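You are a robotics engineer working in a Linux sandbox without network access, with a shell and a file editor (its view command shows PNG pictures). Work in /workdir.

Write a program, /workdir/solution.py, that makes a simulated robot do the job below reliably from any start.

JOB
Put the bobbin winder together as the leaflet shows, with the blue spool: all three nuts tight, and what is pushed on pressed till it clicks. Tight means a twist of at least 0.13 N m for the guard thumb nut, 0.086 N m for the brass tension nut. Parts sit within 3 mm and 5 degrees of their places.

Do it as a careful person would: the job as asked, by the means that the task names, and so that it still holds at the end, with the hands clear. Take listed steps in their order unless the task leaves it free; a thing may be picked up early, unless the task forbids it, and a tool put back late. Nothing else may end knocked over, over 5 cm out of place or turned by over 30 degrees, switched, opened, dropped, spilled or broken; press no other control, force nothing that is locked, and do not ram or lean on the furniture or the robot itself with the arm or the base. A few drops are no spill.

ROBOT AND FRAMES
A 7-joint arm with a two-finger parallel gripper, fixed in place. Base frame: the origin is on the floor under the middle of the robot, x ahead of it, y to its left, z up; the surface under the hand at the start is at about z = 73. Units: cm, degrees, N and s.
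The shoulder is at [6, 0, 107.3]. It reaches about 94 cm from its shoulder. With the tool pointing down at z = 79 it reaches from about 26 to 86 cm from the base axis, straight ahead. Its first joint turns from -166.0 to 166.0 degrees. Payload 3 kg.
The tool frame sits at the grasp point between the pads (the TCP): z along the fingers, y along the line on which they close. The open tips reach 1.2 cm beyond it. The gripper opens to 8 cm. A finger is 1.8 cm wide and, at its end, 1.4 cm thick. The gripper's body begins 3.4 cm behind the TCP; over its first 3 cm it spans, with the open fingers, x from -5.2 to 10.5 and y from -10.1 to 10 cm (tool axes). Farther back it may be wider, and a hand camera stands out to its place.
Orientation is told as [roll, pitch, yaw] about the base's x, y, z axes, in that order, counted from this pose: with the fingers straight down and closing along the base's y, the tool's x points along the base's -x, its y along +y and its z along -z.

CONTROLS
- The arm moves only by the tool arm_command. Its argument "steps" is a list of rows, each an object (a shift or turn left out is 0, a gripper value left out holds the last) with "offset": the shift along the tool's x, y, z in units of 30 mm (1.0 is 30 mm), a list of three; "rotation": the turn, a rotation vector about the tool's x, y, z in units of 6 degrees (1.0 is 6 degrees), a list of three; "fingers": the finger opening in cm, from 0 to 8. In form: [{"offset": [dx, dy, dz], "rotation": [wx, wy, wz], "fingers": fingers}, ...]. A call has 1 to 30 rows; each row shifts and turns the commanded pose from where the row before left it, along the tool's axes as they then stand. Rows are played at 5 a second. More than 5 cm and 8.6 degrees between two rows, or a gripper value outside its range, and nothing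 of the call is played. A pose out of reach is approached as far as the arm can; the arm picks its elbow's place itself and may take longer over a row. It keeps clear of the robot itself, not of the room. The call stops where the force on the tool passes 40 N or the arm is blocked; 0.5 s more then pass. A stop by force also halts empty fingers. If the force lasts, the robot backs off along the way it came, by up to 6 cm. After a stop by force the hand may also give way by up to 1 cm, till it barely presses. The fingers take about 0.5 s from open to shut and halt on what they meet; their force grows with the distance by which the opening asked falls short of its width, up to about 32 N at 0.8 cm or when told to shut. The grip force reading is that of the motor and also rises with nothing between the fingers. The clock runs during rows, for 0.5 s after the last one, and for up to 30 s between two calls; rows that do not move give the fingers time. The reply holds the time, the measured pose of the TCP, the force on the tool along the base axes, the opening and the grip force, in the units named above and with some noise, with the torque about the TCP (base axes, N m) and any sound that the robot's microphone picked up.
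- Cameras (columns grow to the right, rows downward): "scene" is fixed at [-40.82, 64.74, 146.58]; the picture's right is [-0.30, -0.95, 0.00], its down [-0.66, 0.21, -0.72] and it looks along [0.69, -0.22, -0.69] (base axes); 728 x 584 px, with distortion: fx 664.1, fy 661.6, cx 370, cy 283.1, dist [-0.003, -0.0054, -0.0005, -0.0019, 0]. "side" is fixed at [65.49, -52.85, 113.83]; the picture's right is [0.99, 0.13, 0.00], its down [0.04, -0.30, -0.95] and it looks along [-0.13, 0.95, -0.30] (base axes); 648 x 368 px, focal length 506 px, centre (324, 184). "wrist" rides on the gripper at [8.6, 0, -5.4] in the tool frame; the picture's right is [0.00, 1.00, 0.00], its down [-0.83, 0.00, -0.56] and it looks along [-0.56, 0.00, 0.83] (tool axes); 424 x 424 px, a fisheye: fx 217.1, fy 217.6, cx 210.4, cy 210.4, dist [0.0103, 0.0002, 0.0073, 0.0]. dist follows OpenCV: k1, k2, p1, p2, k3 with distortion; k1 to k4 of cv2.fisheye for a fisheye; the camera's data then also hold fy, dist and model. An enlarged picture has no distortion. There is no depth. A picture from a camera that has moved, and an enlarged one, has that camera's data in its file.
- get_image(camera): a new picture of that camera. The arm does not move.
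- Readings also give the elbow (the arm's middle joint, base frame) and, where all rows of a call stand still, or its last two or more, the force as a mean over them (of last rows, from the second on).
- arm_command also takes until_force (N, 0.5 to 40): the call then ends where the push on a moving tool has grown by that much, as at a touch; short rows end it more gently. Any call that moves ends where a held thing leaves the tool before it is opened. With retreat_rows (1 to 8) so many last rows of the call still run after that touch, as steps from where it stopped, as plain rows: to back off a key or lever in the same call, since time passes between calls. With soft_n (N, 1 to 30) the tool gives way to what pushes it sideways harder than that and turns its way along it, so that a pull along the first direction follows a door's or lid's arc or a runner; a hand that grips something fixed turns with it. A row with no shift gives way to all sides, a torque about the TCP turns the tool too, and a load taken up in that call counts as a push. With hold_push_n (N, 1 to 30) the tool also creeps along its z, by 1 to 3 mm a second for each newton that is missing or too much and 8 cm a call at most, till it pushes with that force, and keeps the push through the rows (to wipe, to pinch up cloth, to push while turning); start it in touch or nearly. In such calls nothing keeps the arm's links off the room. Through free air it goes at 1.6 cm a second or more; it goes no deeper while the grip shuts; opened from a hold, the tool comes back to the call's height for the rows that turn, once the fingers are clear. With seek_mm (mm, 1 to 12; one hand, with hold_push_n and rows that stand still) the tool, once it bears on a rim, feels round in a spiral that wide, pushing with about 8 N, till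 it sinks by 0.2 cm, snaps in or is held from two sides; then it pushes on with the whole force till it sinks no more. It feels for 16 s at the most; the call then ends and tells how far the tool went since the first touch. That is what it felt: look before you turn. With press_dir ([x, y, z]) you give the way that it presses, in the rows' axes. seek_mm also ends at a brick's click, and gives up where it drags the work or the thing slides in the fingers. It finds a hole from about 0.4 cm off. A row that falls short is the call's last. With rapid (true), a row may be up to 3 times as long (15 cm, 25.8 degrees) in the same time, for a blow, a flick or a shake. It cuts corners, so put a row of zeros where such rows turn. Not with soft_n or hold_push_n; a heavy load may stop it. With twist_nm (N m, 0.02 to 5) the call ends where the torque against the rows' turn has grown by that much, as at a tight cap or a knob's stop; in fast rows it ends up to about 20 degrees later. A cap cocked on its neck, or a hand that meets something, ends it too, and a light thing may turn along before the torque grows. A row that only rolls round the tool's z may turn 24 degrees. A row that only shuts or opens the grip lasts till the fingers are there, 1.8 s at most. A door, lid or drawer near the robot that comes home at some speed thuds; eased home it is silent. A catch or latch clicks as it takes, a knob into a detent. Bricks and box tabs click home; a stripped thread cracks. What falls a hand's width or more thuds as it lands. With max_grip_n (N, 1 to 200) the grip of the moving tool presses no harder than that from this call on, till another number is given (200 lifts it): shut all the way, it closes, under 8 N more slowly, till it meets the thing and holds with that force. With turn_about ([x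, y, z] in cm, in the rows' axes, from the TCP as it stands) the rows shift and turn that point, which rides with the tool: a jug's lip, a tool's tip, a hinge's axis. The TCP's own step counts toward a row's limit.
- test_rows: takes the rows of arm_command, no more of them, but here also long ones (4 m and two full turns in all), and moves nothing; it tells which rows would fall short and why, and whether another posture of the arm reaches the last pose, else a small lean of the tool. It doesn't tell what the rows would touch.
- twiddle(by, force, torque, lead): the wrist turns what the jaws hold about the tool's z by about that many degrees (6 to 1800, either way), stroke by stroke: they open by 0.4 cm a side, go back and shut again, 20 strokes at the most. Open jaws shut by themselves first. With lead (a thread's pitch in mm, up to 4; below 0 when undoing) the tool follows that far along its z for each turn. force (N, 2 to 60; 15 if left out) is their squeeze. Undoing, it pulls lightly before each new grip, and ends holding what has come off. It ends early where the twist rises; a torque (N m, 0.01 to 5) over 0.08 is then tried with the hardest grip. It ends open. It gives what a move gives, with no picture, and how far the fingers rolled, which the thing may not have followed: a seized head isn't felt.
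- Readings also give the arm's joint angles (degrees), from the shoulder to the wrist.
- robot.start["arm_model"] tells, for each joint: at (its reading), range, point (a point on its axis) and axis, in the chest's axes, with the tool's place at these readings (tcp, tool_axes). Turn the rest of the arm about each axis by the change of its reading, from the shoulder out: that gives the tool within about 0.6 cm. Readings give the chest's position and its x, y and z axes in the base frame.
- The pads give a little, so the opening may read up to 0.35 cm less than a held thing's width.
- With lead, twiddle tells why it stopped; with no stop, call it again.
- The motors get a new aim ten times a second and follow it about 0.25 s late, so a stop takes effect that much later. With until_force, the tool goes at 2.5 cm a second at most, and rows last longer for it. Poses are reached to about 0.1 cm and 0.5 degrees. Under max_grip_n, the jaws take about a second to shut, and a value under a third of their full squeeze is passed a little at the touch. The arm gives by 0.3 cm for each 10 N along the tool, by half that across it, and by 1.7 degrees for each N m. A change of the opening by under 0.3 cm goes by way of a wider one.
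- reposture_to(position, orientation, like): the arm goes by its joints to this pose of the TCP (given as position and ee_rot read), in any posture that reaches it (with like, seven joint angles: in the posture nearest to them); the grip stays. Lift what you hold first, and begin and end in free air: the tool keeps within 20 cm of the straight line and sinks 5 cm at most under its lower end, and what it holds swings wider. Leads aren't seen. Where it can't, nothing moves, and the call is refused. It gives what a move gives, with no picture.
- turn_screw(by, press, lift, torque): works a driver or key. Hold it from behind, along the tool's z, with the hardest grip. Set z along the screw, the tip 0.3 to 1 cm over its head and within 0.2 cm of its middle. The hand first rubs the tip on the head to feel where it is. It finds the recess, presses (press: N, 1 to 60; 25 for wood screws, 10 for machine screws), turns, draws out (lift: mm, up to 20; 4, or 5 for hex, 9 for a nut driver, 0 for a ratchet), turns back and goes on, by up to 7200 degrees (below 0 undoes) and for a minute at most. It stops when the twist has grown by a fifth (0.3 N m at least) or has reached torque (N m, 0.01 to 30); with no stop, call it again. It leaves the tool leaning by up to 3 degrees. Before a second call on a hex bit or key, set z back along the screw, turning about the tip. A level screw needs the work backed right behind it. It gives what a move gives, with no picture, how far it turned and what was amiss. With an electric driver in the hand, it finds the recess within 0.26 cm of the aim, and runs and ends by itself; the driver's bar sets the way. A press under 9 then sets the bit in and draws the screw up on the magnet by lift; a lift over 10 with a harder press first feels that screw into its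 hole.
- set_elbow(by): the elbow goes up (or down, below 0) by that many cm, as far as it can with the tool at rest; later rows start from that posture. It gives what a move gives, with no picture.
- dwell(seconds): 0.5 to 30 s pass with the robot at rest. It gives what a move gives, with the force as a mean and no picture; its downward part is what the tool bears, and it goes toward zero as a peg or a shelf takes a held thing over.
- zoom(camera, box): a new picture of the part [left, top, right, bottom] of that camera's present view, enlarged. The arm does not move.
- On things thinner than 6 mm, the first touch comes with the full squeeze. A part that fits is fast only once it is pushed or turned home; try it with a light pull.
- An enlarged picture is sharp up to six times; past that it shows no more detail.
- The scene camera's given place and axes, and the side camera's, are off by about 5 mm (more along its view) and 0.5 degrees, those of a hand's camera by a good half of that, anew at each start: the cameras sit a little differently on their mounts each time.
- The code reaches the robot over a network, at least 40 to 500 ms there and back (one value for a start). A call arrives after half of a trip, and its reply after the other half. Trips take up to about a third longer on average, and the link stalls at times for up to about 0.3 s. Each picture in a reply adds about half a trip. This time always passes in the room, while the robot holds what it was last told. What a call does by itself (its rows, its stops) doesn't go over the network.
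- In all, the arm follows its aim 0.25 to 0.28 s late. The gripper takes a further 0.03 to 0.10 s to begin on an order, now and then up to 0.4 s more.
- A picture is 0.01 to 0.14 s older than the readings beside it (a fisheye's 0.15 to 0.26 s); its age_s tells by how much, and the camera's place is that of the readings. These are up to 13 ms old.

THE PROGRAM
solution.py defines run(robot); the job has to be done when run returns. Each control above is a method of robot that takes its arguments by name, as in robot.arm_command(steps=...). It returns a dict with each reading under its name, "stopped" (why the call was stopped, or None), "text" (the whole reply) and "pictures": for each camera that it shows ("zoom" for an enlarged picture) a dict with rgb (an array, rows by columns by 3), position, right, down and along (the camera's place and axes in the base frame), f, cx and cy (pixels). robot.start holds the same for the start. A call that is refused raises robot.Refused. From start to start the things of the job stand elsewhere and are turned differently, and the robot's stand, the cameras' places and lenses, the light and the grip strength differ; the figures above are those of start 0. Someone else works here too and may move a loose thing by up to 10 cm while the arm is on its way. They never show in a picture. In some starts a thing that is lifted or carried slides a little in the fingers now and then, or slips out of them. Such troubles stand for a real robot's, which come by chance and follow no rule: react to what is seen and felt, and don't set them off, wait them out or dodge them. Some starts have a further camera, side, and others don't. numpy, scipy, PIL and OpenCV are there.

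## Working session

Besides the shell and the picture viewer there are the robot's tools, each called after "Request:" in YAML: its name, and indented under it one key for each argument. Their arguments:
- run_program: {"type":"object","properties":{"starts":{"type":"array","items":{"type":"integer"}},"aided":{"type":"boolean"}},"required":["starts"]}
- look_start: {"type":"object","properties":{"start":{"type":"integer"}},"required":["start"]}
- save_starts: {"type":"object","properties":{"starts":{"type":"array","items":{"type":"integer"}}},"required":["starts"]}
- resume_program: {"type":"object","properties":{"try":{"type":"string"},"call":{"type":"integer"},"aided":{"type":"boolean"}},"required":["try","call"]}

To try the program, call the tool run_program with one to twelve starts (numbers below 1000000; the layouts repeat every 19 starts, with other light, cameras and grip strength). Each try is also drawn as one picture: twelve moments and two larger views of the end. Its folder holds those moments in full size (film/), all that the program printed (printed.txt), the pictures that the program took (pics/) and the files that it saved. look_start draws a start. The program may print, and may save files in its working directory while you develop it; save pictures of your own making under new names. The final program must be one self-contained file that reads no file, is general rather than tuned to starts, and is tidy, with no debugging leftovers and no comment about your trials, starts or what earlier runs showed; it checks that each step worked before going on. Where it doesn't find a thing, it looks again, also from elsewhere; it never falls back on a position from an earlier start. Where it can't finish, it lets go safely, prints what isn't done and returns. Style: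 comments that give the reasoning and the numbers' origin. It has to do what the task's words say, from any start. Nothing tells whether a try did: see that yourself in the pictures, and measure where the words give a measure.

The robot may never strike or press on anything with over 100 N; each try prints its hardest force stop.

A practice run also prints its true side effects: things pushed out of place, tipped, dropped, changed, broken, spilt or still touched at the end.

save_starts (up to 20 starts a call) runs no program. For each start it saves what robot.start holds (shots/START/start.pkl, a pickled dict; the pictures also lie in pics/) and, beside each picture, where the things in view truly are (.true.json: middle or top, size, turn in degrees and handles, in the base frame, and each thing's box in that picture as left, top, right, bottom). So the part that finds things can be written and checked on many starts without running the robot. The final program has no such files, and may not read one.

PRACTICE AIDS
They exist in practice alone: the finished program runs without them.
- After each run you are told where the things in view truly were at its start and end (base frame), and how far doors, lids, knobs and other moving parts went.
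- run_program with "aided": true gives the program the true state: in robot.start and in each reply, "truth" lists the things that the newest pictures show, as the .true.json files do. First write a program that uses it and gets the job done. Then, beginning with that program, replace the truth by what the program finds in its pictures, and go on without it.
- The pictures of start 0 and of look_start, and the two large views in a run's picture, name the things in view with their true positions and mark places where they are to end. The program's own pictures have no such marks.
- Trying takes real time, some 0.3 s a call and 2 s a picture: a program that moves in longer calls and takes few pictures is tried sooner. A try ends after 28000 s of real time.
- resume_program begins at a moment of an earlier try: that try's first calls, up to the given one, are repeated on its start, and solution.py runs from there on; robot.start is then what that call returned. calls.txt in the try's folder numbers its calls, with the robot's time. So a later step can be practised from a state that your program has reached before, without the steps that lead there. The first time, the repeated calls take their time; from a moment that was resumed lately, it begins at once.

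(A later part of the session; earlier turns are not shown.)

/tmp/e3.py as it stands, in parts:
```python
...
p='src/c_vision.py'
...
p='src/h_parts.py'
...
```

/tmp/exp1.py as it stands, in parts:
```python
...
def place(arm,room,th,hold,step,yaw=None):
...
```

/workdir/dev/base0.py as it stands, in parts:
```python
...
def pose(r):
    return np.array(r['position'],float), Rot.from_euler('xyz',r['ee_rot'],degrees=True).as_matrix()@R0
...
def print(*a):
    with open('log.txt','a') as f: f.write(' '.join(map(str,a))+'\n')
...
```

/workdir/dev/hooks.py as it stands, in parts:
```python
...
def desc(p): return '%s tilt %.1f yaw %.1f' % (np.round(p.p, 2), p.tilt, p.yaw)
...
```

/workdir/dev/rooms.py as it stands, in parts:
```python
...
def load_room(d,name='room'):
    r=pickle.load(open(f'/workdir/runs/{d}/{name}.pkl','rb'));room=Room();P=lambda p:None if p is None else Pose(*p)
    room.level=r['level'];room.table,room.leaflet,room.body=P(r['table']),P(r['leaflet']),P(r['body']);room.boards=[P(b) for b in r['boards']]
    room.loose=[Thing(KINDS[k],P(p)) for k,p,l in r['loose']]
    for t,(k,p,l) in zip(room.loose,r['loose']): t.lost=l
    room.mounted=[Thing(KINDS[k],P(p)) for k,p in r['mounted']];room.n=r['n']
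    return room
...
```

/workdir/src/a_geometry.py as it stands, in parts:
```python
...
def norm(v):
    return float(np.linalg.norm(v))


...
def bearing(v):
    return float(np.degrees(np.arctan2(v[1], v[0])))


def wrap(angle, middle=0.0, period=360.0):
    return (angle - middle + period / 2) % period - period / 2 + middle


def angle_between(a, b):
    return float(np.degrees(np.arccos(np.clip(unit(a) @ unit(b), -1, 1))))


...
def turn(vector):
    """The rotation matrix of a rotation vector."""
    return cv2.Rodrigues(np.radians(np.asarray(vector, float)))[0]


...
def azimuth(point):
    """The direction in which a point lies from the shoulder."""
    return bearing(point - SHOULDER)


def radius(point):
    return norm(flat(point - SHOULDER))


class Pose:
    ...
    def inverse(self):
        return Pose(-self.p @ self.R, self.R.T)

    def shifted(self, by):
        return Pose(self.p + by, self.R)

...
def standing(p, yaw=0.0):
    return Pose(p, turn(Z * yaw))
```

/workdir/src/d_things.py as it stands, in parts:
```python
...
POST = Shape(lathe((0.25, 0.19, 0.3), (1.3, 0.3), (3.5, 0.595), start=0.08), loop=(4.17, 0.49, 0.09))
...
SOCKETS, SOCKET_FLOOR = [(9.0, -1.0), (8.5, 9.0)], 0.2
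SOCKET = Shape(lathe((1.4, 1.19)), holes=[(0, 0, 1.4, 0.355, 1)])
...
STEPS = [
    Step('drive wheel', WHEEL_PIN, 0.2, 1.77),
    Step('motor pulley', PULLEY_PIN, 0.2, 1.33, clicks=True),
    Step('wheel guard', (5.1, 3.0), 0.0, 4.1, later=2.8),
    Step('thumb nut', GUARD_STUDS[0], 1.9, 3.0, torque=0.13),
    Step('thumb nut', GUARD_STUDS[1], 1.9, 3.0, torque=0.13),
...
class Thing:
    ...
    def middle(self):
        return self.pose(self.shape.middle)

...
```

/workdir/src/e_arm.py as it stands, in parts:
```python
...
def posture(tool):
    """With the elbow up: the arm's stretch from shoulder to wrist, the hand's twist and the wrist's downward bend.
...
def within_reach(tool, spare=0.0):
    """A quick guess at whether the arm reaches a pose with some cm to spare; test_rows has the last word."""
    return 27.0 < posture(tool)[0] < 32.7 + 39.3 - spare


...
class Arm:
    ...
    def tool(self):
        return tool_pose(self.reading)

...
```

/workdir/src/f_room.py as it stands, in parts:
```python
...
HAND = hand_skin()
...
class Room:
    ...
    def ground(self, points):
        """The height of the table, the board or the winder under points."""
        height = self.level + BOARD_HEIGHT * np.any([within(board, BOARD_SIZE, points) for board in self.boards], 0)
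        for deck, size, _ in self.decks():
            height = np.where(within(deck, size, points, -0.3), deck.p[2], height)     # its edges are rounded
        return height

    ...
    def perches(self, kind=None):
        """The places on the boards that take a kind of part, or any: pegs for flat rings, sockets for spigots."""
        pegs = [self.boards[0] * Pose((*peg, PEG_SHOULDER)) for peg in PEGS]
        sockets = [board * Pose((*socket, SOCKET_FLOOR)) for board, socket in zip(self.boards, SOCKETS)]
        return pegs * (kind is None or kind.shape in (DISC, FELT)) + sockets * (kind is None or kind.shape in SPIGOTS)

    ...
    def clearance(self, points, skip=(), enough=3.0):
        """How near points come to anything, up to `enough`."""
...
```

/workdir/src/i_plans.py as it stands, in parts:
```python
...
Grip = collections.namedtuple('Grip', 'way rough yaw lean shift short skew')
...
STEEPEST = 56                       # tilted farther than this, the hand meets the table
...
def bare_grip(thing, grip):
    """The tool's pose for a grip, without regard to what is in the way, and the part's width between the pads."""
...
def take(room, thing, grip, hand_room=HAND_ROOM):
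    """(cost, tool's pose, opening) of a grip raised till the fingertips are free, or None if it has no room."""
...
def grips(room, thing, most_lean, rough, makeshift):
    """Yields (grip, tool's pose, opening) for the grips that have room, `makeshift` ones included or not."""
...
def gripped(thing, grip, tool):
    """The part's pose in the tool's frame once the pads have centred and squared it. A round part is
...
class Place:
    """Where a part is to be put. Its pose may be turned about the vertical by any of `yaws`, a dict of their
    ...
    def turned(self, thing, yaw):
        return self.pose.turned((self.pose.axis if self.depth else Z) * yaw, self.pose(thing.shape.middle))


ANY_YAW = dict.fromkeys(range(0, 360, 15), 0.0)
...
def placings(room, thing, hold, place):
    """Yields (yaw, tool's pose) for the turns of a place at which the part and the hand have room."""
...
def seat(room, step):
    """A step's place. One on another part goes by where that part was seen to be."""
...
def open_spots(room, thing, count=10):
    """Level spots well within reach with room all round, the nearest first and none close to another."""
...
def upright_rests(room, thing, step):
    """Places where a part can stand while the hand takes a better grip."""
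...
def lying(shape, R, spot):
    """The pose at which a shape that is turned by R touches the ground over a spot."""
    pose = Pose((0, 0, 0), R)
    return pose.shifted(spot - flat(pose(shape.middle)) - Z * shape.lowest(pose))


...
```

View /workdir/runs/034_start144/film.png

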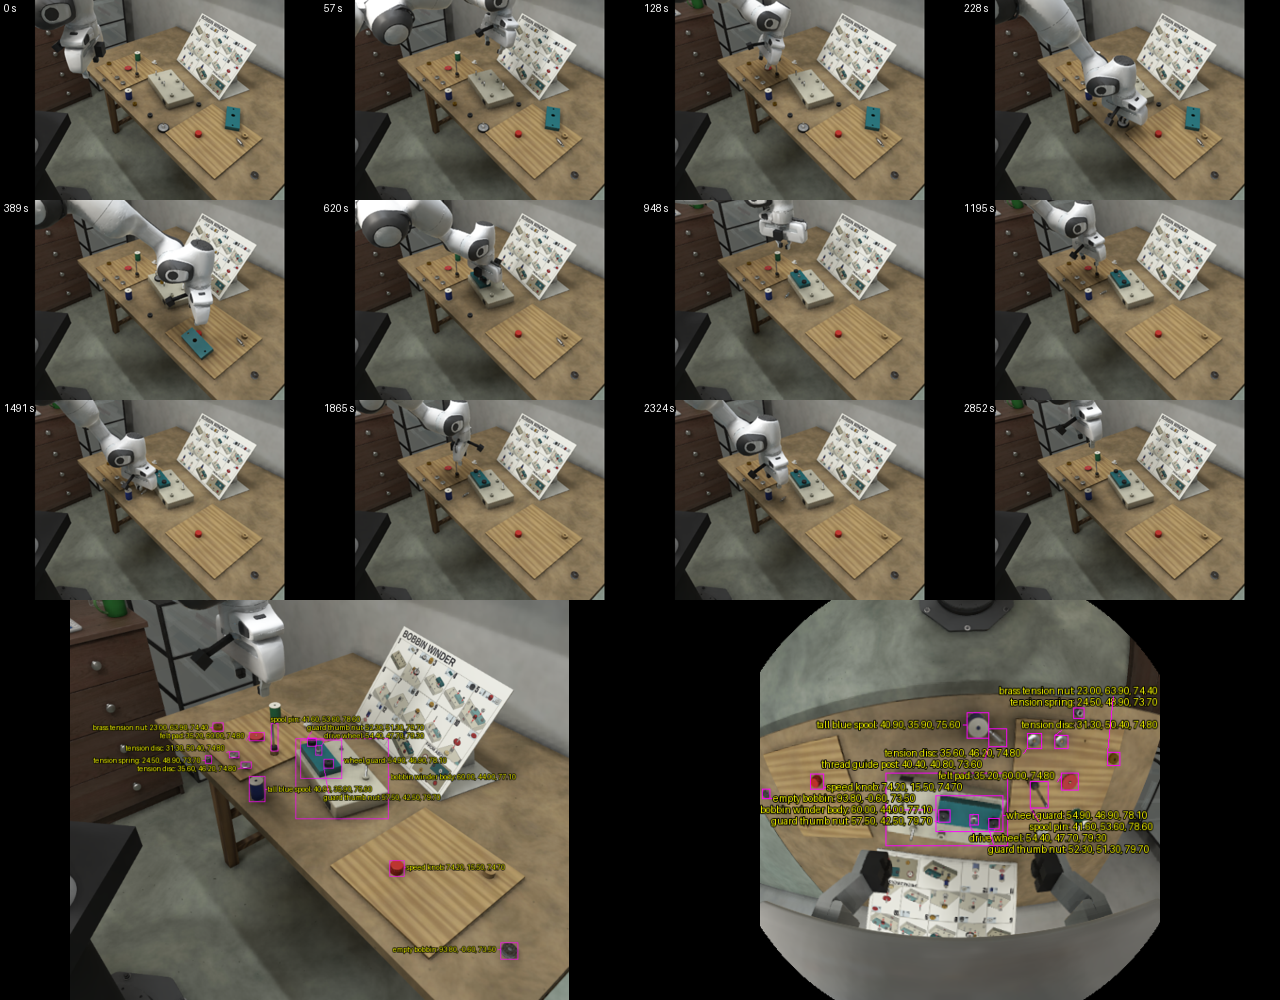

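```bash
cd /workdir; f=runs/034_start144/log.txt; grep -E "^   #(14[2-9]|15[0-9]|16[0-5]) " $f | cut -c1-250; echo; grep -E "^   #(42[0-9]|43[0-9]|44[0-9]|45[0-9]|46[0-9]|47[0-9]) " $f | grep -v look | cut -c1-300; echo; grep -A22 "STEP 2" runs/033_start144/log.txt | tail -8 | cut -c1-200; sed -n 136,205p src/i_plans.py; cat dev/plantest.py; cat dev/rooms.py
```

```text
   #142 test True [88.36 20.84 75.58]
   #143 test True [56.56 21.16 74.82]
   #144 t=295 mv {'steps': 30} f=7.98 [84.63, 25.49, 85.37] [14.8, 25.9, -79.2] F [-0.3, 0.3, -0.4] gap 7.94 0.1 
   #145 t=297 mv {'steps': 11}  [88.29, 20.93, 85.55] [0.1, 34.8, -113.5] F [0.4, 0.6, -0.9] gap 7.94 0.1 ['mean force: [0.04, -0.29, 0.16]']
   #146 look pick [89.2  26.   74.86] 8.0
   #147 t=298 mv {'steps': 1} f=7.98 [88.34, 20.66, 85.57] [-0.1, 35.2, -113.7] F [0.6, -1.3, -0.4] gap 7.94 0.1 
   #148 t=302 mv {'steps': 8, 'until_force': 6.0}  [88.43, 20.89, 80.08] [-0.2, 35.2, -113.7] F [0.0, -0.3, 0.1] gap 7.94 0.2 ['mean force: [0.17, 0.22, -0.09]']
   #149 look pick [89.17 25.92 74.87] 8.0
   #150 t=303 mv {'steps': 1} f=7.98 [88.34, 20.78, 80.1] [0.2, 34.8, -114.0] F [0.0, 0.4, 0.9] gap 7.94 0.2 
   #151 t=305 mv {'steps': 4, 'until_force': 6.0}  [88.31, 20.72, 77.07] [0.1, 34.8, -114.0] F [-0.4, -1.2, -0.6] gap 7.94 0.1 
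   #152 t=306 mv {'steps': 5, 'until_force': 6.0}  [88.27, 20.75, 75.57] [-0.1, 35.0, -113.7] F [0.2, -0.5, 0.0] gap 7.94 0.0 
   #153 t=309 mv {'steps': 8, 'max_grip_n': 4.0} f=0.00 [88.28, 20.76, 75.57] [0.0, 35.0, -113.7] F [-0.1, 0.1, -0.1] gap 6.38 2.4 ['mean force: [0.01, -0.05, -0.03]']
   #154 t=310 mv {'steps': 2, 'max_grip_n': 200.0} f=0.00 [88.3, 20.76, 75.59] [0.1, 35.1, -113.7] F [-0.4, 0.3, 0.1] gap 5.81 43.3 ['mean force: [-0.1, -0.18, 0.08]']
   #155 t=312 mv {'steps': 4, 'until_force': 15.0}  [88.28, 20.71, 78.63] [0.0, 35.0, -113.7] F [0.3, 0.6, -0.2] gap 5.81 43.4 
   #156 test False [56.5  21.2  74.78]
   #157 t=313 mv {'steps': 3}  [88.29, 20.7, 78.63] [0.0, 35.0, -113.7] F [-0.2, 0.2, -0.7] gap 5.81 43.7 ['mean force: [-0.25, -0.04, -0.57]']
   #158 test False [56.62 21.04 74.78]
   #159 test True [77.69  5.44 75.58]
   #160 t=319 mv {'steps': 23}  [77.76, 5.65, 78.63] [0.2, 35.0, -52.8] F [0.1, 0.3, -0.1] gap 5.81 43.4 ['mean force: [0.3, 0.12, -0.53]']
   #161 t=320 mv {'steps': 1}  [77.72, 5.45, 78.65] [0.2, 34.9, -52.3] F [-1.0, -0.2, 0.4] gap 5.81 43.5 
   #162 t=322 mv {'steps': 6, 'until_force': 2.5}  [77.66, 5.31, 76.1] [0.4, 35.3, -52.1] F [0.7, 0.8, -0.1] gap 5.82 41.8 ["stopped in row 6: the force on the tool changed by as much as was asked; the commanded pose now lies on the row's line, as fa
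   #163 t=323 mv {'steps': 2} f=7.18 [77.64, 5.33, 76.2] [0.4, 35.3, -52.1] F [-0.6, -0.2, 0.6] gap 7.2 0.0 ['mean force: [0.16, 0.33, -0.18]']
   #164 t=325 mv {'steps': 3, 'until_force': 6.0}  [77.74, 5.42, 80.16] [0.4, 35.2, -52.1] F [-0.5, -0.7, 0.1] gap 7.2 0.1 
   #165 t=331 mv {'steps': 25} f=8.00 [56.13, 41.24, 91.26] [0.0, 0.3, 39.1] F [0.1, 0.3, 0.2] gap 7.98 0.0 ['mean force: [-0.33, 0.28, 0.07]']

   #420 t=856 mv {'steps': 8, 'max_grip_n': 4.0} f=0.00 [90.64, 13.33, 75.49] [-0.4, -24.8, 30.1] F [0.2, 0.5, 0.7] gap 4.67 4.6 ['mean force: [0.05, 0.08, 0.25]']
   #421 t=857 mv {'steps': 2, 'max_grip_n': 200.0} f=0.00 [90.64, 13.33, 75.49] [-0.5, -24.8, 30.1] F [0.5, 0.6, 0.7] gap 4.58 40.4 ['mean force: [0.09, 0.0, 0.14]']
   #422 t=859 mv {'steps': 4, 'until_force': 15.0}  [90.61, 13.18, 78.44] [-0.4, -24.8, 30.1] F [-0.5, 0.3, -0.7] gap 4.58 39.9 
   #423 t=860 mv {'steps': 3}  [90.62, 13.19, 78.43] [-0.4, -24.8, 30.1] F [0.7, 0.0, -1.1] gap 4.58 40.6 ['mean force: [0.02, -0.15, -0.11]']
   #424 test True [73.68  8.78 75.46]
   #425 t=867 mv {'steps': 30}  [73.61, 8.72, 85.23] [-0.2, -24.7, -67.6] F [-0.5, -1.0, -0.4] gap 4.58 41.1 
   #426 t=869 mv {'steps': 7}  [73.69, 8.83, 78.48] [-0.3, -24.7, -67.6] F [-0.6, 0.0, -0.6] gap 4.58 39.9 ['mean force: [0.25, 0.22, -0.65]']
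   #427 t=871 mv {'steps': 1}  [73.73, 8.7, 78.5] [-0.3, -24.7, -67.6] F [0.7, 0.0, -0.1] gap 4.58 40.3 
   #428 t=873 mv {'steps': 6, 'until_force': 2.5}  [73.71, 8.8, 76.01] [-0.4, -25.2, -67.5] F [-0.1, -0.9, 0.2] gap 4.58 40.3 
   #429 t=875 mv {'steps': 16, 'until_force': 2.5}  [73.68, 8.77, 75.49] [-0.4, -25.2, -67.5] F [-0.4, -0.1, -0.1] gap 4.58 40.9 ["stopped in row 7: the force on the tool changed by as much as was asked; the commanded pose now lies on the row's line, as far along as the tool got"]
   #430 t=876 mv {'steps': 2} f=5.58 [73.68, 8.77, 75.49] [-0.4, -25.2, -67.5] F [0.2, 0.2, -0.2] gap 5.58 0.2 ['mean force: [0.08, -0.02, 0.19]']
   #431 t=878 mv {'steps': 3, 'until_force': 6.0}  [73.63, 8.74, 79.56] [-0.4, -25.2, -67.5] F [0.4, 0.2, 0.3] gap 5.58 0.2 
   #432 t=884 mv {'steps': 26} f=8.00 [56.21, 40.9, 91.47] [0.2, 0.0, 39.0] F [1.0, -0.1, -0.6] gap 7.99 0.0 ['mean force: [0.02, 0.21, 0.12]']
   #434 t=889 mv {'steps': 20} f=8.00 [63.26, 7.59, 95.23] [0.1, 0.0, 7.7] F [0.8, -0.3, 0.0] gap 7.99 0.0 ['mean force: [-0.16, -0.21, 0.09]']
   #436 t=894 mv {'steps': 24} f=8.00 [74.15, 6.56, 97.52] [0.2, 19.7, 107.2] F [-0.2, -0.2, -0.2] gap 7.99 0.1 ['mean force: [0.13, 0.24, -0.03]']
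   #438 t=900 mv {'steps': 24} f=8.00 [70.07, 8.58, 86.48] [-0.1, 0.2, 7.7] F [0.2, 0.2, 1.0] gap 7.99 0.1 ['mean force: [-0.08, -0.03, -0.12]']
   #440 test True [73.47  8.79 75.57]
   #441 test True [62.94 47.52 80.03]
   #442 t=908 mv {'steps': 19} f=2.80 [73.42, 8.81, 85.63] [-0.2, -37.4, 21.6] F [0.2, 0.3, -0.2] gap 2.79 0.0 ['mean force: [0.12, -0.02, 0.13]']
   #444 t=909 mv {'steps': 1} f=2.80 [73.45, 8.79, 85.66] [0.2, -36.4, 21.4] F [-0.1, -0.6, 0.3] gap 2.79 0.1 
   #445 t=913 mv {'steps': 8, 'until_force': 6.0}  [73.44, 8.81, 80.08] [0.2, -36.4, 21.4] F [0.0, 0.4, -0.5] gap 2.79 0.0 ['mean force: [0.24, 0.2, -0.13]']
   #447 t=914 mv {'steps': 1} f=2.80 [73.44, 8.81, 80.07] [0.2, -36.4, 21.4] F [-0.4, 0.1, 0.0] gap 2.79 0.1 
   #448 t=916 mv {'steps': 4, 'until_force': 6.0}  [73.37, 8.76, 77.1] [-0.3, -36.2, 21.9] F [0.4, 0.1, -0.1] gap 2.79 0.1 
   #449 t=918 mv {'steps': 5, 'until_force': 6.0}  [73.37, 8.72, 75.49] [-0.3, -36.2, 21.9] F [0.5, 0.1, 0.6] gap 2.79 0.1 
   #450 t=919 mv {'steps': 2} f=0.00 [73.38, 8.73, 75.59] [-0.3, -36.2, 21.9] F [0.5, -0.2, 0.8] gap 1.01 44.1 ['mean force: [-0.03, -0.03, -0.02]']
   #451 t=920 mv {'steps': 4, 'until_force': 15.0}  [73.38, 8.83, 78.55] [-0.3, -36.2, 21.9] F [-0.5, -0.1, 0.2] gap 1.01 43.4 
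   #452 test True [63.27 45.97 80.09]
   #453 test False [63.27 45.97 85.56]
   #454 t=922 mv {'steps': 5}  [73.33, 8.73, 100.92] [-0.3, -36.1, 21.8] F [0.2, -0.8, -0.4] gap 1.05 44.0 
   #455 t=924 mv {'steps': 7}  [50.76, 5.8, 117.97] [-0.2, -36.1, 21.7] F [0.7, -0.5, -0.5] gap 1.05 43.4 
   #456 t=932 mv {'steps': 30}  [58.98, 42.05, 85.65] [-0.2, -0.1, -116.5] F [-0.4, -0.6, -0.3] gap 1.05 43.5 ['out of reach, approached as far as the arm can: row 21 (row 21: joint 7 at its end (1 is at the shoulder); short by 0.4 cm and 1.0 degrees)']
   #457 test False [63.27 45.97 80.09]
   #458 test False [63.27 45.97 80.09]
   #459 t=934 mv {'steps': 3}  [58.81, 42.23, 85.67] [-0.1, -0.1, -116.5] F [0.2, 0.5, 0.3] gap 1.05 44.0 ['mean force: [0.0, -0.13, -0.19]']
   #460 test False [49.61 38.5  75.59]
   #461 test False [49.55 38.55 75.59]
   #462 test False [49.66 38.43 75.59]
   #463 test False [49.48 38.58 75.59]
   #464 test False [49.69 38.35 75.59]
   #465 test False [49.22 38.03 75.59]
   #466 test True [49.29 38.   75.59]
   #467 test True [49.29 38.   78.59]
   #468 t=939 mv {'steps': 15}  [49.32, 38.07, 78.79] [-0.2, -0.2, -108.2] F [0.2, -0.2, -0.1] gap 1.05 44.2 ['mean force: [0.57, 0.13, -0.49]']
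   #469 t=940 mv {'steps': 1}  [49.2, 38.07, 78.76] [-0.2, -0.2, -108.2] F [-0.1, -0.3, 0.0] gap 1.05 43.9 
   #470 t=941 mv {'steps': 6, 'until_force': 2.5}  [49.29, 38.08, 76.02] [-0.2, -0.2, -108.2] F [0.2, -1.0, 0.2] gap 1.05 43.7 
   #471 t=943 mv {'steps': 15, 'until_force': 2.5}  [49.34, 38.18, 75.63] [-0.2, -0.2, -108.2] F [-0.4, -0.3, 0.7] gap 1.05 43.6 ["stopped in row 6: the force on the tool changed by as much as was asked; the commanded pose now lies on the row's line, as far along as the tool got"]
   #472 t=944 mv {'steps': 2} f=2.05 [49.36, 38.14, 75.67] [0.1, -0.1, -108.5] F [-0.1, -0.5, -0.2] gap 2.05 0.0 ['mean force: [0.09, 0.15, -0.02]']
   #473 t=946 mv {'steps': 3, 'until_force': 6.0}  [49.3, 38.05, 79.64] [0.1, -0.1, -108.6] F [0.2, 0.6, 1.1] gap 2.05 0.1 
   #474 test False [56.21 41.12 91.3 ]
   #475 t=948 mv {'steps': 5}  [49.31, 38.17, 101.06] [0.1, 0.0, -108.6] F [-0.1, 0.1, -0.1] gap 2.05 0.1 
   #476 t=950 mv {'steps': 5}  [39.85, 29.64, 118.18] [0.2, 0.2, -108.5] F [-0.5, 0.1, -0.1] gap 2.05 0.0 
   #477 t=959 mv {'steps': 19} f=8.00 [56.33, 41.02, 91.13] [0.1, -0.1, 38.9] F [-0.6, -0.1, 0.7] gap 7.99 0.0 ['mean force: [0.41, 0.14, -0.36]']
   #479 t=963 mv {'steps': 16} f=8.00 [41.44, 31.43, 95.66] [-0.3, 0.1, 41.5] F [0.3, -0.7, -0.5] gap 7.99 0.0 ['mean force: [-0.26, -0.24, 0.09]']

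   #153 t=306 mv {'steps': 2} f=0.00 [88.26, 20.82, 75.61] [-0.1, 34.8, -113.8] F [-0.1, 0.1, -0.1] gap 5.75 43.8 ['mean force: [0.04, 0.07, -0.09]']
GRIP wheel guard 5.75 6.38 43.8 miss [-0.02  0.05  0.04] [-0.01  0.01  0.  ]
   #154 t=308 mv {'steps': 4, 'until_force': 15.0}  [88.23, 20.72, 78.74] [-0.1, 34.8, -113.7] F [-0.4, 0.4, -0.4] gap 5.75 44.1 
   #155 test True [14.27 65.69 74.82]
   #156 t=314 mv {'steps': 30}  [52.08, 49.2, 92.55] [3.6, -20.8, 38.6] F [-0.7, 0.1, 0.4] gap 5.75 44.2 
   #157 t=321 mv {'steps': 30}  [14.01, 65.44, 77.86] [-0.2, 34.8, -151.1] F [-0.3, -0.8, -0.5] gap 5.75 43.8 ['mean force: [-0.19, 0.63, -0.83]']
   #158 t=322 mv {'steps': 2}  [14.27, 65.76, 77.82] [-0.2, 34.8, -151.1] F [0.3, 0.6, -0.1] gap 5.75 44.2 
   #159 t=323 mv {'steps': 1}  [14.26, 65.61, 77.81] [-0.7, 35.0, -151.8] F [0.4, -1.1, -0.8] gap 5.75 44.1 
    def follow(self, body):
        self.move(body * self.body.inverse())
        self.body = body

    def turned(self, thing, yaw):
        return self.pose.turned((self.pose.axis if self.depth else Z) * yaw, self.pose(thing.shape.middle))


ANY_YAW = dict.fromkeys(range(0, 360, 15), 0.0)
CAMERA = np.array([8.6, 0.0, -5.4])


def placings(room, thing, hold, place):
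    """Yields (yaw, tool's pose) for the turns of a place at which the part and the hand have room."""
    def weigh(yaw):
        tool, pose = tools[yaw], place.turned(thing, yaw)
        hand = room.clearance(tool(HAND), [thing], 1.5)
        # On open ground it does no harm if the fingertips touch a little before the part.
        fingers = tool(finger_skin(round(thing.width + RELEASE, 1))) + Z * (0.0 if place.depth else 0.3)
        if hand < HAND_ROOM or room.clearance(fingers, [thing], 0.1) < 0.0:
            return None
        cost = (1.5 - hand) + 4 * (0.6 - room.clearance(fingers + 0.6 * Z, [thing], 0.6))
        if not place.depth:
            return (cost, tool) if room.vacant(pose(thing.shape.points), thing) else None
        eye, mouth = tool(CAMERA) + Z * (place.depth + 2.0), pose((0, 0, place.depth + 0.1))[None]
        return cost + 1.5 * any(shape.hides(at.local(mouth), at.local(eye), 0.3).any()
                                for shape, at in room.solids([thing]) if shape.distance(at.local(mouth)) > 0.5), tool

    tools = {yaw: place.turned(thing, yaw) * hold.inverse() for yaw in place.yaws}
    return cheapest_first([(place.yaws[yaw] + posture_cost(tool), yaw) for yaw, tool in tools.items()
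                           if (place.depth or angle_between(tool.axis, -Z) < STEEPEST) and within_reach(tool)
                           and within_reach(tool.shifted(Z * (place.depth + 4)))], weigh)


def seat(room, step):
    """A step's place. One on another part goes by where that part was seen to be."""
    pose, guide = step.seat, (BODY_TOP, room.body)
    if step.on:
        base = room.base(step)
        pose = base.pose * Pose(Z * (step.seat.p[2] + step.short - base.pose.p[2]))
        guide = (base.shape, room.body * base.pose)
    yaws = dict.fromkeys(range(0, 360, 360 // step.kind.symmetry), 0.0) if step.kind.symmetry else ANY_YAW
    return Place(room.body * pose, yaws, step.depth, guide, room.body)


def open_spots(room, thing, count=10):
    """Level spots well within reach with room all round, the nearest first and none close to another."""
    spots = room.table([(x, y, 0) for x in np.arange(-54, 55, 2) for y in np.arange(-20, 21, 2)])
    around = np.vstack([circle(0, 0, 0, r, 0.8)[0] for r in np.linspace(0.5, min(thing.shape.size + 1.5, 4.0), 4)])
    chosen = []
    for spot in sorted(spots, key=lambda spot: norm(flat(spot - thing.middle)) + abs(radius(spot) - 60)):
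        spot = flat(spot) + Z * room.ground(spot)
        apart = all(norm(spot - other) > 4.5 for other in chosen)
        if 45 < radius(spot) < 72 and apart and room.vacant(spot + around, thing):
            chosen.append(spot)
            if len(chosen) == count:
                break
    return chosen


def upright_rests(room, thing, step):
    """Places where a part can stand while the hand takes a better grip."""
    if thing.shape in SPIGOTS:
        others = [other.pose.p for other in room.loose if other is not thing and not other.lost]
        holes = [perch for perch in room.perches(thing.kind) if all(norm(other - perch.p) > 2.0 for other in others)]
        places = [Place(room.body * step.seat, ANY_YAW, step.depth, (BODY_TOP, room.body), room.body)]
        places += [Place(hole, ANY_YAW, step.depth, (SOCKET, hole.shifted(-Z * SOCKET_FLOOR))) for hole in holes]
        return [place for place in places if radius(place.pose.p) < 77]
    # Set down at the twist that it will have on the body, a guard can be taken with any grip that serves there.
    twist = room.body.yaw - azimuth(room.body.p)
exec(open('/workdir/dev/rooms.py').read())
import time
for s in map(int,sys.argv[1:]):
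    room=load_room('rooms',str(s));out=[];t0=time.time()
    for step in STEPS:
        th=next((t for t in room.loose if t.kind is step.kind and not t.lost),None);txt=''
        for n in range(4):
            if th is None: break
            plan=best_move(room,th,step,n>0,lambda m:True)
            if plan is None: txt+=' NOPLAN r%.0f tilt%.0f'%(radius(th.middle),th.pose.tilt);break
            th.pose,g,tool,place,there=plan;rough=g.rough;_,_,op=take(room,th,g)
            if abs(g.lean)>15 and not(th.shape is FELT and abs(g.lean)==35) or place or not(easy_twist(tool) and easy_twist(there)) or g.shift or g.skew or op<th.kind.width+1.2:
                txt+=' [r%.0f t%.0f L%d%s%s%s%s]'%(radius(th.middle),th.pose.tilt,g.lean,' sh%.1f'%g.shift if g.shift else '',(' sk%d'%g.skew if g.skew else '')+(' short' if g.short else ''),' narrow' if op<th.kind.width+1.2 else '',(' ->rest t%.0f'%place.pose.tilt if place else '')+('' if easy_twist(tool) and easy_twist(there) else ' TW %d %d'%(posture(tool)[1],posture(there)[1])))
            if place is None: break
            th.pose=there*tool.inverse()*th.pose if rough else standing(place.pose.p*(1,1,0)+Z*(place.pose.p[2] if place.pose.tilt<1 else room.ground(place.pose.p)),(there*gripped(th,g,tool)).yaw)
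        if txt: out.append(step.kind.name+txt)
        if th: room.loose.remove(th)
        m=Thing(step.kind,step.seat);room.mounted.append(m)
    print(s,'%.0fs'%(time.time()-t0),'seats r<=%.0f'%max(radius(room.body(st.seat.p)) for st in STEPS),'; '.join(out),flush=True)
exec(open('/workdir/dev/data.py').read())
def load_room(d,name='room'):
    r=pickle.load(open(f'/workdir/runs/{d}/{name}.pkl','rb'));room=Room();P=lambda p:None if p is None else Pose(*p)
    room.level=r['level'];room.table,room.leaflet,room.body=P(r['table']),P(r['leaflet']),P(r['body']);room.boards=[P(b) for b in r['boards']]
    room.loose=[Thing(KINDS[k],P(p)) for k,p,l in r['loose']]
    for t,(k,p,l) in zip(room.loose,r['loose']): t.lost=l
    room.mounted=[Thing(KINDS[k],P(p)) for k,p in r['mounted']];room.n=r['n']
    return room
def check_room(room,s):
    T=truth(s);out=[]
    for th in room.loose:
        if th.lost: out.append('LOST '+th.kind.name);continue
        c=[t for t in T if t['kind']==th.kind.name]
        if c:
            t=min(c,key=lambda t:norm(t['centre']-th.middle));e=norm(flat(t['centre']-th.middle));dz=th.middle[2]-room.level+73-t['centre'][2]
            dt=min(abs(th.pose.tilt-t['tilt']),abs(180-th.pose.tilt-t['tilt']) if th.kind.reversible else 999)
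            if e>(.4 if t['tilt']<60 or th.kind.reversible else .8) or abs(dz)>.25 or dt>6: out.append('%s ERR %.1f dz %.1f tilt %d/%d'%(th.kind.name,e,dz,th.pose.tilt,t['tilt']))
    return '; '.join(out)
```

```bash
cd /workdir; cat > /tmp/t.py <<'EOF'
exec(open('/workdir/dev/rooms.py').read())
import time
room=load_room('034_start144','room5');step=STEPS[5]
th=next(t for t in room.loose if t.kind is step.kind)
print(th.pose.axis, th.pose.yaw, bearing(th.pose.axis))
th.pose=lying(POST,turn(Z*(-19.4-th.pose.yaw))@th.pose.R,np.array([49.4,38.7,room.level]))
if norm(th.pose.p-[48.77,36.59,73.72])>2: th.pose=th.pose.turned(Z*180,th.middle)
print(desc(th.pose),th.middle)
bm=best_move
def best_move(room,thing,step,re,ap,carry=True):
    t=time.time();r=bm(room,thing,step,re,ap,carry)
    if not carry: print('  ahead',thing.middle.round(1),'axis rel',round(wrap(bearing(thing.pose.axis)-azimuth(thing.middle))),[(g.lean) for g,_,_ in grips(room,thing,62,False,False)],r is not None,'%.2fs'%(time.time()-t))
    return r
t=time.time();m=best_move(room,th,step,True,lambda m:True);print(m and (m.grip[1:],desc(m.place.pose)),time.time()-t)
print([p.round() for p in open_spots(room,th)])
EOF
python3 /tmp/t.py; cat src/f_room.py | sed -n 40,147p
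```

```text
[ 0.513 -0.858 -0.014] 30.42845155658281 -59.11499447432014
        x, y, z = thing.pose.p
        pieces.append(thing.shape.pieces + (x, y, z, z, 0, 0))
        boxes.append(thing.shape.boxes + (x, y, z, z, 0, 0))
    solids = [[(x, y, max(z0, above), z1, a, b) for x, y, z0, z1, a, b in np.vstack(rows) if z1 > above + 0.05]
              for rows in (pieces, boxes)]
    return Shape(*solids, BODY_TOP.holes)


class Room:
    """What is known of the table and all that stands on it."""

    def __init__(self):
        self.level = TABLE
        self.table = self.leaflet = self.body = None
        self.boards = []
        self.loose = [Thing(step.kind) for step in STEPS] + [Thing(KINDS['green spool'])]
        self.mounted = []               # things whose poses count from the body's

    def solids(self, skip=()):
        """The shapes and poses of all that is known, but for the things (or the shape BODY) in `skip`."""
        solids = [(LEAFLET, self.leaflet), (BODY, self.body), *zip(BOARDS, self.boards)]
        return ([(shape, pose) for shape, pose in solids if pose is not None and shape not in skip]
                + [(thing.shape, self.body * thing.pose) for thing in self.mounted if thing not in skip]
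                + [(thing.shape, thing.pose) for thing in self.loose if not thing.lost and thing not in skip])

    def fix(self, thing, step):
        """Counts a loose part as mounted at a step's seat."""
        self.loose.remove(thing)
        thing.pose = Pose(step.seat.p, self.body.R.T @ thing.pose.R)
        self.mounted.append(thing)

    def base(self, step):
        """The mounted part on which a step's part goes, if any."""
        return next((thing for thing in self.mounted if thing.kind.name == step.on), None)

    def twins(self, thing):
        """The mounted things of the same kind as a loose one."""
        return [other for other in self.mounted if other.kind is thing.kind]

    def winder(self):
        """The body's fittings and the parts on them as one shape."""
        return assembly(tuple(self.mounted), 0.0)

    def decks(self):
        """The winder's level faces, the body's and the wheel's or the guard's over it:
        (pose of its middle, half sizes, what stands on it)."""
        tops = {WHEEL: (1.0, (2.1, 2.1)), GUARD: (GUARD.top, GUARD.boxes[0, 4:])}
        faces = [(Pose(), BODY_SIZE)] + [(thing.pose * Pose(Z * tops[thing.shape][0]), tops[thing.shape][1])
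                                         for thing in self.mounted if thing.shape in tops][-1:]
        return [(self.body * face, size, assembly(tuple(self.mounted), face.p[2])) for face, size in faces]

    @property
    def ceiling(self):
        """The height of the highest thing on the body."""
        tops = [thing.pose.p[2] + thing.shape.top for thing in self.mounted]
        return self.level + BODY_HEIGHT + max([BODY.top, *tops])

    def ground(self, points):
        """The height of the table, the board or the winder under points."""
        height = self.level + BOARD_HEIGHT * np.any([within(board, BOARD_SIZE, points) for board in self.boards], 0)
        for deck, size, _ in self.decks():
            height = np.where(within(deck, size, points, -0.3), deck.p[2], height)     # its edges are rounded
        return height

    def on_table(self, points, margin):
        middle = self.table * Pose(Y * TABLE_BACK / 2)
        return within(middle, np.add(TABLE_SIZE, (0, TABLE_BACK / 2)), points, -margin)

    def under_leaflet(self, points):
        """Which points lie over the leaflet's foot, a sheet that reaches back from its lower edge."""
        return within(self.leaflet * LEAFLET_LEAN.inverse() * Pose((0, 12, 0)), (21.5, 12.0), points)

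    def perches(self, kind=None):
        """The places on the boards that take a kind of part, or any: pegs for flat rings, sockets for spigots."""
        pegs = [self.boards[0] * Pose((*peg, PEG_SHOULDER)) for peg in PEGS]
        sockets = [board * Pose((*socket, SOCKET_FLOOR)) for board, socket in zip(self.boards, SOCKETS)]
        return pegs * (kind is None or kind.shape in (DISC, FELT)) + sockets * (kind is None or kind.shape in SPIGOTS)

    def pins(self, kind):
        """The poses of a kind of part that has fallen onto its pin, or was left on it."""
        steps = STEPS[len(self.mounted):][:1]
        return [self.body * step.seat.shifted(Z * z) for step in steps if step.kind is kind for z in (0.0, 0.6)]

    def vacant(self, points, thing):
        """Whether the ground under points is level, on the table and free of all but one thing."""
        ground = self.ground(np.vstack([points + 0.4 * by for by in (X, -X, Y, -Y)]))
        floor = flat(points) + Z * ground[0]
        return (np.ptp(ground) == 0 and ground[0] < self.level + 1.0
                and within(self.table, TABLE_SIZE, floor, -2.5).all()
                and self.clearance(floor + 1.0 * Z, [thing], 1.0) > 0.95
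                and all(np.linalg.norm(floor - other.middle, axis=1).min() > min(other.shape.size, 3.0) + 1.0
                        for other in self.loose if other is not thing and not other.lost))

    def clearance(self, points, skip=(), enough=3.0):
        """How near points come to anything, up to `enough`."""
        nearest = min(enough, points[:, 2].min() - self.level)
        low, high = points.min(0), points.max(0)
        for shape, pose in self.solids(skip):
            middle = pose(shape.middle)
            if norm(middle - np.clip(middle, low, high)) > shape.size + nearest:
                continue
            local = pose.local(points)
            near = (local[:, 2] < shape.top + nearest) & (np.hypot(local[:, 0], local[:, 1]) < shape.radius + nearest)
            if near.any():
                nearest = min(nearest, shape.distance(local[near]).min())
            if nearest < 0:
                break
        return nearestTraceback (most recent call last):
  File "/tmp/t.py", line 8, in <module>
    print(desc(th.pose),th.middle)
          ^^^^
NameError: name 'desc' is not defined
```

```bash
cd /workdir; echo "def desc(p): return '%s tilt %.1f yaw %.1f' % (np.round(p.p, 2), p.tilt, p.yaw)" >> dev/rooms.py; python3 /tmp/t.py
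```

```text
[ 0.513 -0.858 -0.014] 30.42845155658281 -59.11499447432014
[48.62 36.42 73.76] tilt 90.8 yaw 160.6 [49.4   38.7   73.728]
  ahead [49.4 38.3 73.7] axis rel -30 [] False 0.08s
  ahead [49.4 38.3 73.7] axis rel -15 [] False 0.07s
  ahead [45.1 42.5 73.7] axis rel -45 [] False 0.05s
  ahead [45.1 42.5 73.7] axis rel -30 [] False 0.05s
  ahead [45.1 42.5 73.7] axis rel -15 [] False 0.05s
  ahead [45.1 42.5 73.7] axis rel 15 [] False 0.05s
  ahead [52.3 32.7 73.7] axis rel 180 [-62, 62] False 0.07s
  ahead [52.3 32.7 73.7] axis rel 165 [62, 53, -62, 45] False 0.10s
  ahead [52.3 32.7 73.7] axis rel 150 [62, 53, -62, 45] False 0.11s
  ahead [52.3 32.7 73.7] axis rel 90 [] False 0.05s
  ahead [55.1 27.  73.7] axis rel 180 [53, -62, 62, 45] False 0.08s
None 6.780978441238403
[array([49., 38., 73.]), array([45., 43., 73.]), array([52., 33., 73.]), array([55., 27., 73.]), array([61., 24., 73.]), array([46., 58., 74.]), array([68., 14., 74.]), array([32., 66., 74.]), array([74.,  9., 74.]), array([14., 65., 73.])]
```

```bash
cd /workdir; sed -n 1,36p src/f_room.py; cat > /tmp/t2.py <<'EOF'
exec(open('/workdir/dev/rooms.py').read())
room=load_room('034_start144','room5');step=STEPS[5]
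th=next(t for t in room.loose if t.kind is step.kind)
R0=th.pose.R;b0=bearing(th.pose.axis)
for spot in [(55.1,27),(61,24),(68,14),(74,9),(46,58),(14,65)]:
  for rel in (180,165,195):
    s=np.array([*spot,0.]);s[2]=room.ground(s)
    th.pose=lying(POST,turn(Z*(azimuth(s)+rel-b0))@R0,s)
    out=[]
    for yaw in bearing(th.pose.axis)+np.array([-90,90]):
      for lean in (-62,-58,-53,-45,45,53,58,62):
        g=Grip(th.kind,False,yaw,lean,0,0,0);tool=bare_grip(th,g)[0]
        if angle_between(tool.axis,-Z)<STEEPEST:
            tk=take(room,th,g)
            pl=[next(placings(room,th,gripped(th,g,tool),p),[None])[0] for p in upright_rests(room,th,step)]
            out.append('%d:%s clr %.2f %s'%(lean,'ok' if tk else 'no',room.clearance(tool(HAND)),pl))
    print(spot,rel,' | '.join(out))
print([ (p.p.round(),round(radius(p.p))) for p in room.perches(th.kind)])
EOF
python3 /tmp/t2.py
```

```text
# ----------------------------------------------------------------------------------------------
# What stands where, and whether the hand has room.
# ----------------------------------------------------------------------------------------------

def box_skin(xs, ys, zs, spacing):
    """Points on the faces of a box."""
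    ticks = [np.linspace(a, b, int(np.ceil(abs(b - a) / spacing)) + 1) for a, b in (xs, ys, zs)]
    grid = np.stack(np.meshgrid(*ticks, indexing='ij'), -1)
    skin = np.ones(grid.shape[:3], bool)
    skin[1:-1, 1:-1, 1:-1] = False
    return grid[skin]


def hand_skin():
    """Points on the hand behind the fingers, in the tool's frame, as the side camera shows it."""
    palm = box_skin((-1.9, 1.9), (-10.2, 10.2), (-10.8, -3.5), 0.7)
    palm[:, 0] *= np.interp(palm[:, 2], (-10.8, -3.5), (2.7 / 1.9, 1.0))
    corners = np.array([(9.6, -5.0), (10.9, -7.0), (8.8, -8.5), (7.5, -6.6), (9.6, -5.0), (8.8, -8.5), (2.7, -9.2)])
    camera = [(x, y, z) for a, b in zip(corners, corners[1:]) for x, z in np.linspace(a, b, 6) for y in (-1.4, 0, 1.4)]
    wrist = [circle(0, 0, z, 5.0, 1.5)[0] for z in np.arange(-11, -26, -2.0)]
    return np.vstack([palm, camera, box_skin((-5.2, -2.9), (-2, 2), (-8.3, -4.5), 0.9),
                      box_skin((-2.5, 2.5), (-8.8, 10.7), (-14.5, -10.8), 1.9), *wrist])


HAND = hand_skin()


@functools.cache
def finger_skin(gap):
    """Points on the fingers at an opening; what touches reaches the task's 1.2 cm beyond the TCP."""
    return np.vstack([box_skin((-min(a, 0.9), min(a, 0.9)), (y - b, y + b), (z0, TIP if z1 > 0 else z1), 0.45)
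                      for _, y, z0, z1, a, b in finger_shape(gap).boxes])


@functools.cache
def assembly(mounted, above):
(55.1, 27) 180 -62:ok clr 0.56 [None] | -58:ok clr -0.20 [None] | -53:no clr -1.15 [None] | -45:no clr -2.63 [315] | 45:ok clr 0.17 [None] | 53:ok clr 1.15 [None] | 58:ok clr 1.76 [None] | 62:ok clr 2.24 [None]
(55.1, 27) 165 -62:ok clr 0.56 [None] | -58:ok clr -0.20 [None] | -53:no clr -1.15 [None] | -45:no clr -2.63 [315] | 45:ok clr 0.17 [None] | 53:ok clr 1.15 [None] | 58:ok clr 1.76 [None] | 62:ok clr 2.24 [None]
(55.1, 27) 195 -62:ok clr 0.56 [None] | -58:ok clr -0.20 [None] | -53:no clr -1.15 [None] | -45:no clr -2.63 [315] | 45:ok clr 0.17 [None] | 53:ok clr 1.15 [None] | 58:ok clr 1.76 [None] | 62:ok clr 2.24 [None]
(61, 24) 180 -62:ok clr 0.56 [None] | -58:ok clr -0.20 [None] | -53:no clr -1.15 [None] | -45:no clr -2.63 [315] | 45:ok clr 0.17 [None] | 53:ok clr 1.15 [None] | 58:ok clr 1.73 [None] | 62:ok clr 1.47 [None]
(61, 24) 165 -62:ok clr -0.03 [None] | -58:ok clr -0.20 [None] | -53:no clr -1.15 [None] | -45:no clr -2.63 [315] | 45:ok clr 0.17 [None] | 53:ok clr 0.12 [None] | 58:ok clr 0.01 [None] | 62:ok clr -0.03 [None]
(61, 24) 195 -62:ok clr 0.56 [None] | -58:ok clr -0.20 [None] | -53:no clr -1.15 [None] | -45:no clr -2.63 [315] | 45:ok clr 0.17 [None] | 53:ok clr 1.15 [None] | 58:ok clr 1.76 [None] | 62:ok clr 2.15 [None]
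(68, 14) 180 -62:ok clr 1.36 [None] | -58:ok clr 0.60 [None] | -53:ok clr -0.35 [None] | -45:no clr -1.83 [315] | 45:ok clr 0.81 [None] | 53:ok clr 1.41 [None] | 58:ok clr 1.92 [None] | 62:ok clr 2.25 [None]
(68, 14) 165 -62:ok clr 1.36 [None] | -58:ok clr 0.60 [None] | -53:ok clr -0.35 [None] | -45:no clr -1.83 [315] | 45:ok clr 0.17 [None] | 53:ok clr 1.15 [None] | 58:ok clr 1.76 [None] | 62:ok clr 2.24 [None]
(68, 14) 195 -62:ok clr 1.36 [None] | -58:ok clr 0.60 [None] | -53:ok clr -0.35 [None] | -45:no clr -1.83 [315] | 45:ok clr 0.97 [None] | 53:ok clr 1.95 [None] | 58:ok clr 2.15 [None] | 62:ok clr 2.25 [None]
(74, 9) 180 -62:ok clr 1.36 [None] | -58:ok clr 0.60 [None] | -53:ok clr -0.35 [None] | -45:no clr -1.83 [315] | 45:ok clr 0.17 [None] | 53:ok clr 1.15 [None] | 58:ok clr 1.76 [None] | 62:ok clr 2.24 [None]
(74, 9) 165 -62:ok clr 0.96 [None] | -58:ok clr 0.60 [None] | -53:ok clr -0.35 [None] | -45:no clr -1.83 [315] | 45:ok clr 0.17 [None] | 53:ok clr 1.15 [None] | 58:ok clr 1.76 [None] | 62:ok clr 1.90 [None]
(74, 9) 195 -62:ok clr 1.36 [None] | -58:ok clr 0.60 [None] | -53:ok clr -0.35 [None] | -45:no clr -1.83 [315] | 45:ok clr 0.87 [None] | 53:ok clr 1.51 [None] | 58:ok clr 1.98 [None] | 62:ok clr 2.25 [None]
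(46, 58) 180 -62:no clr -0.45 [None] | -58:no clr -0.69 [None] | -53:no clr -1.02 [None] | -45:no clr -1.83 [315] | 45:no clr -1.56 [None] | 53:no clr -1.02 [None] | 58:no clr -0.69 [None] | 62:no clr -0.45 [None]
(46, 58) 165 -62:no clr -0.21 [None] | -58:no clr -0.35 [None] | -53:no clr -0.39 [None] | -45:no clr -1.83 [315] | 45:no clr -0.55 [None] | 53:no clr -0.39 [None] | 58:no clr -0.35 [None] | 62:no clr -0.21 [None]
(46, 58) 195 -62:no clr -0.45 [None] | -58:no clr -0.69 [None] | -53:no clr -0.35 [None] | -45:no clr -1.83 [315] | 45:no clr -1.56 [None] | 53:no clr -1.02 [None] | 58:no clr -0.69 [None] | 62:no clr -0.45 [None]
(14, 65) 180 -62:ok clr 0.56 [None] | -58:ok clr -0.20 [None] | -53:no clr -1.15 [None] | -45:no clr -2.63 [315] | 45:ok clr 0.17 [None] | 53:ok clr 1.15 [None] | 58:ok clr 1.76 [None] | 62:ok clr 1.89 [None]
(14, 65) 165 -62:ok clr 0.56 [None] | -58:ok clr -0.20 [None] | -53:no clr -1.15 [None] | -45:no clr -2.63 [315] | 45:ok clr 0.17 [None] | 53:ok clr 1.15 [None] | 58:ok clr 1.76 [None] | 62:ok clr 2.15 [None]
(14, 65) 195 -62:ok clr 0.56 [None] | -58:ok clr -0.20 [None] | -53:no clr -1.15 [None] | -45:no clr -2.63 [315] | 45:ok clr 0.17 [None] | 53:ok clr 0.42 [None] | 58:ok clr 0.63 [None] | 62:ok clr 0.86 [None]
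[(array([42., 54., 74.]), 64), (array([93., 16., 74.]), 88)]
```

```bash
cd /workdir; cat > /tmp/t3.py <<'EOF'
exec(open('/workdir/dev/rooms.py').read())
room=load_room('034_start144','room5');step=STEPS[5]
th=next(t for t in room.loose if t.kind is step.kind)
R0=th.pose.R;b0=bearing(th.pose.axis)
hole=room.perches(th.kind)[1]
far=Place(hole, ANY_YAW, step.depth, (SOCKET, hole.shifted(-Z * SOCKET_FLOOR)))
s=np.array([55.1,27,0.]);s[2]=room.ground(s)
th.pose=lying(POST,turn(Z*(azimuth(s)+180-b0))@R0,s)
for g,tool,_ in grips(room,th,62,False,False):
    print(g.lean,[(y,np.round(posture(t))) for y,t in itertools.islice(placings(room,th,gripped(th,g,tool),far),3)])
    pl=upright_rests(room,th,step)[0];hold=gripped(th,g,tool)
    print('   seat:',[(y,round(float(room.clearance(t(HAND),[th])),1),within_reach(t)) for y in range(0,360,15) for t in [pl.turned(th,y)*hold.inverse()] if room.clearance(t(HAND),[th])>-0.3])
for yaw in (0,45,90,135):
    th.pose=standing(hole.p,yaw)
    m=best_move(room,th,step,True,lambda m:True)
    print(yaw,m and (m.grip[1:],m.place and desc(m.place.pose),np.round(posture(m.tool)),np.round(posture(m.there))))
for s in range(19):
    try: room=load_room('rooms',str(s))
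    except Exception as e: print(s,'none');continue
    th=next(t for t in room.loose if t.kind is step.kind)
    print(s,'seat r %.0f'%radius(room.body(step.seat.p)),'sockets',[round(radius(p.p)) for p in room.perches(step.kind)],'post tilt %.0f r %.0f'%(th.pose.tilt,radius(th.middle)))
EOF
python3 /tmp/t3.py
```

```text
53 []
   seat: [(150, -0.2, False), (165, -0.1, False), (180, 1.0, False), (195, 0.9, False), (210, 0.2, False), (225, 0.6, False), (240, 2.1, False), (255, 1.6, False), (270, 0.1, False)]
-62 [(135, array([72., 82.,  6.])), (210, array([ 71., -86.,  -2.])), (150, array([70., 92., -8.]))]
   seat: [(0, -0.1, True), (30, -0.2, True), (45, -0.0, True), (60, -0.1, True), (75, -0.0, True), (90, -0.2, True), (105, -0.2, True), (120, -0.1, True), (135, -0.2, False), (150, -0.1, False), (165, -0.1, False), (180, -0.1, False), (195, -0.0, False), (210, -0.1, False), (225, -0.0, False), (240, 0.0, False), (255, 1.2, False), (270, 0.0, False), (285, 0.1, False), (300, -0.2, False), (315, 0.0, True), (345, -0.1, True)]
62 []
   seat: [(150, -0.1, False), (165, -0.1, False), (180, -0.1, False), (195, -0.0, False), (210, -0.1, False), (225, -0.0, False), (240, 0.0, False), (255, 0.5, False), (270, 0.0, False)]
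45 []
   seat: [(30, -0.1, True), (150, 0.3, False), (165, 0.2, False), (180, 1.0, False), (195, 2.2, False), (210, 2.2, False), (225, 2.2, False), (240, 2.8, False), (255, 2.1, False), (270, 0.7, False)]
0 ((False, np.int64(105), 35, 0, 0, 0), None, array([72.,  9., 23.]), array([ 69., 121.,  65.]))
45 ((False, np.int64(120), 35, 0, 0, 0), None, array([72., 35., 31.]), array([ 63., 106.,  33.]))
90 ((False, np.int64(90), 35, 0, 0, 0), None, array([ 72., -21.,  25.]), array([ 57., -10.,  -6.]))
135 ((False, np.int64(270), -35, 0, 0, 0), None, array([ 72., 159.,  25.]), array([62., 82., 21.]))
0 seat r 57 sockets [68, 81] post tilt 0 r 54
1 seat r 53 sockets [63, 63] post tilt 0 r 38
2 seat r 45 sockets [56, 68] post tilt 90 r 67
3 seat r 57 sockets [67, 76] post tilt 0 r 52
4 seat r 54 sockets [69, 83] post tilt 90 r 72
5 seat r 52 sockets [70, 56] post tilt 90 r 57
6 seat r 60 sockets [61, 82] post tilt 90 r 70
7 seat r 50 sockets [62, 70] post tilt 90 r 62
8 seat r 56 sockets [63, 68] post tilt 90 r 58
9 seat r 63 sockets [67, 83] post tilt 90 r 85
10 seat r 52 sockets [59, 74] post tilt 90 r 61
11 seat r 74 sockets [64, 88] post tilt 90 r 86
12 seat r 56 sockets [55, 68] post tilt 90 r 62
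13 seat r 56 sockets [62, 70] post tilt 90 r 50
14 seat r 59 sockets [53, 80] post tilt 0 r 80
15 seat r 64 sockets [67, 73] post tilt 0 r 80
16 seat r 50 sockets [60, 64] post tilt 90 r 45
17 seat r 68 sockets [69, 81] post tilt 90 r 74
18 seat r 56 sockets [58, 73] post tilt 90 r 56
```

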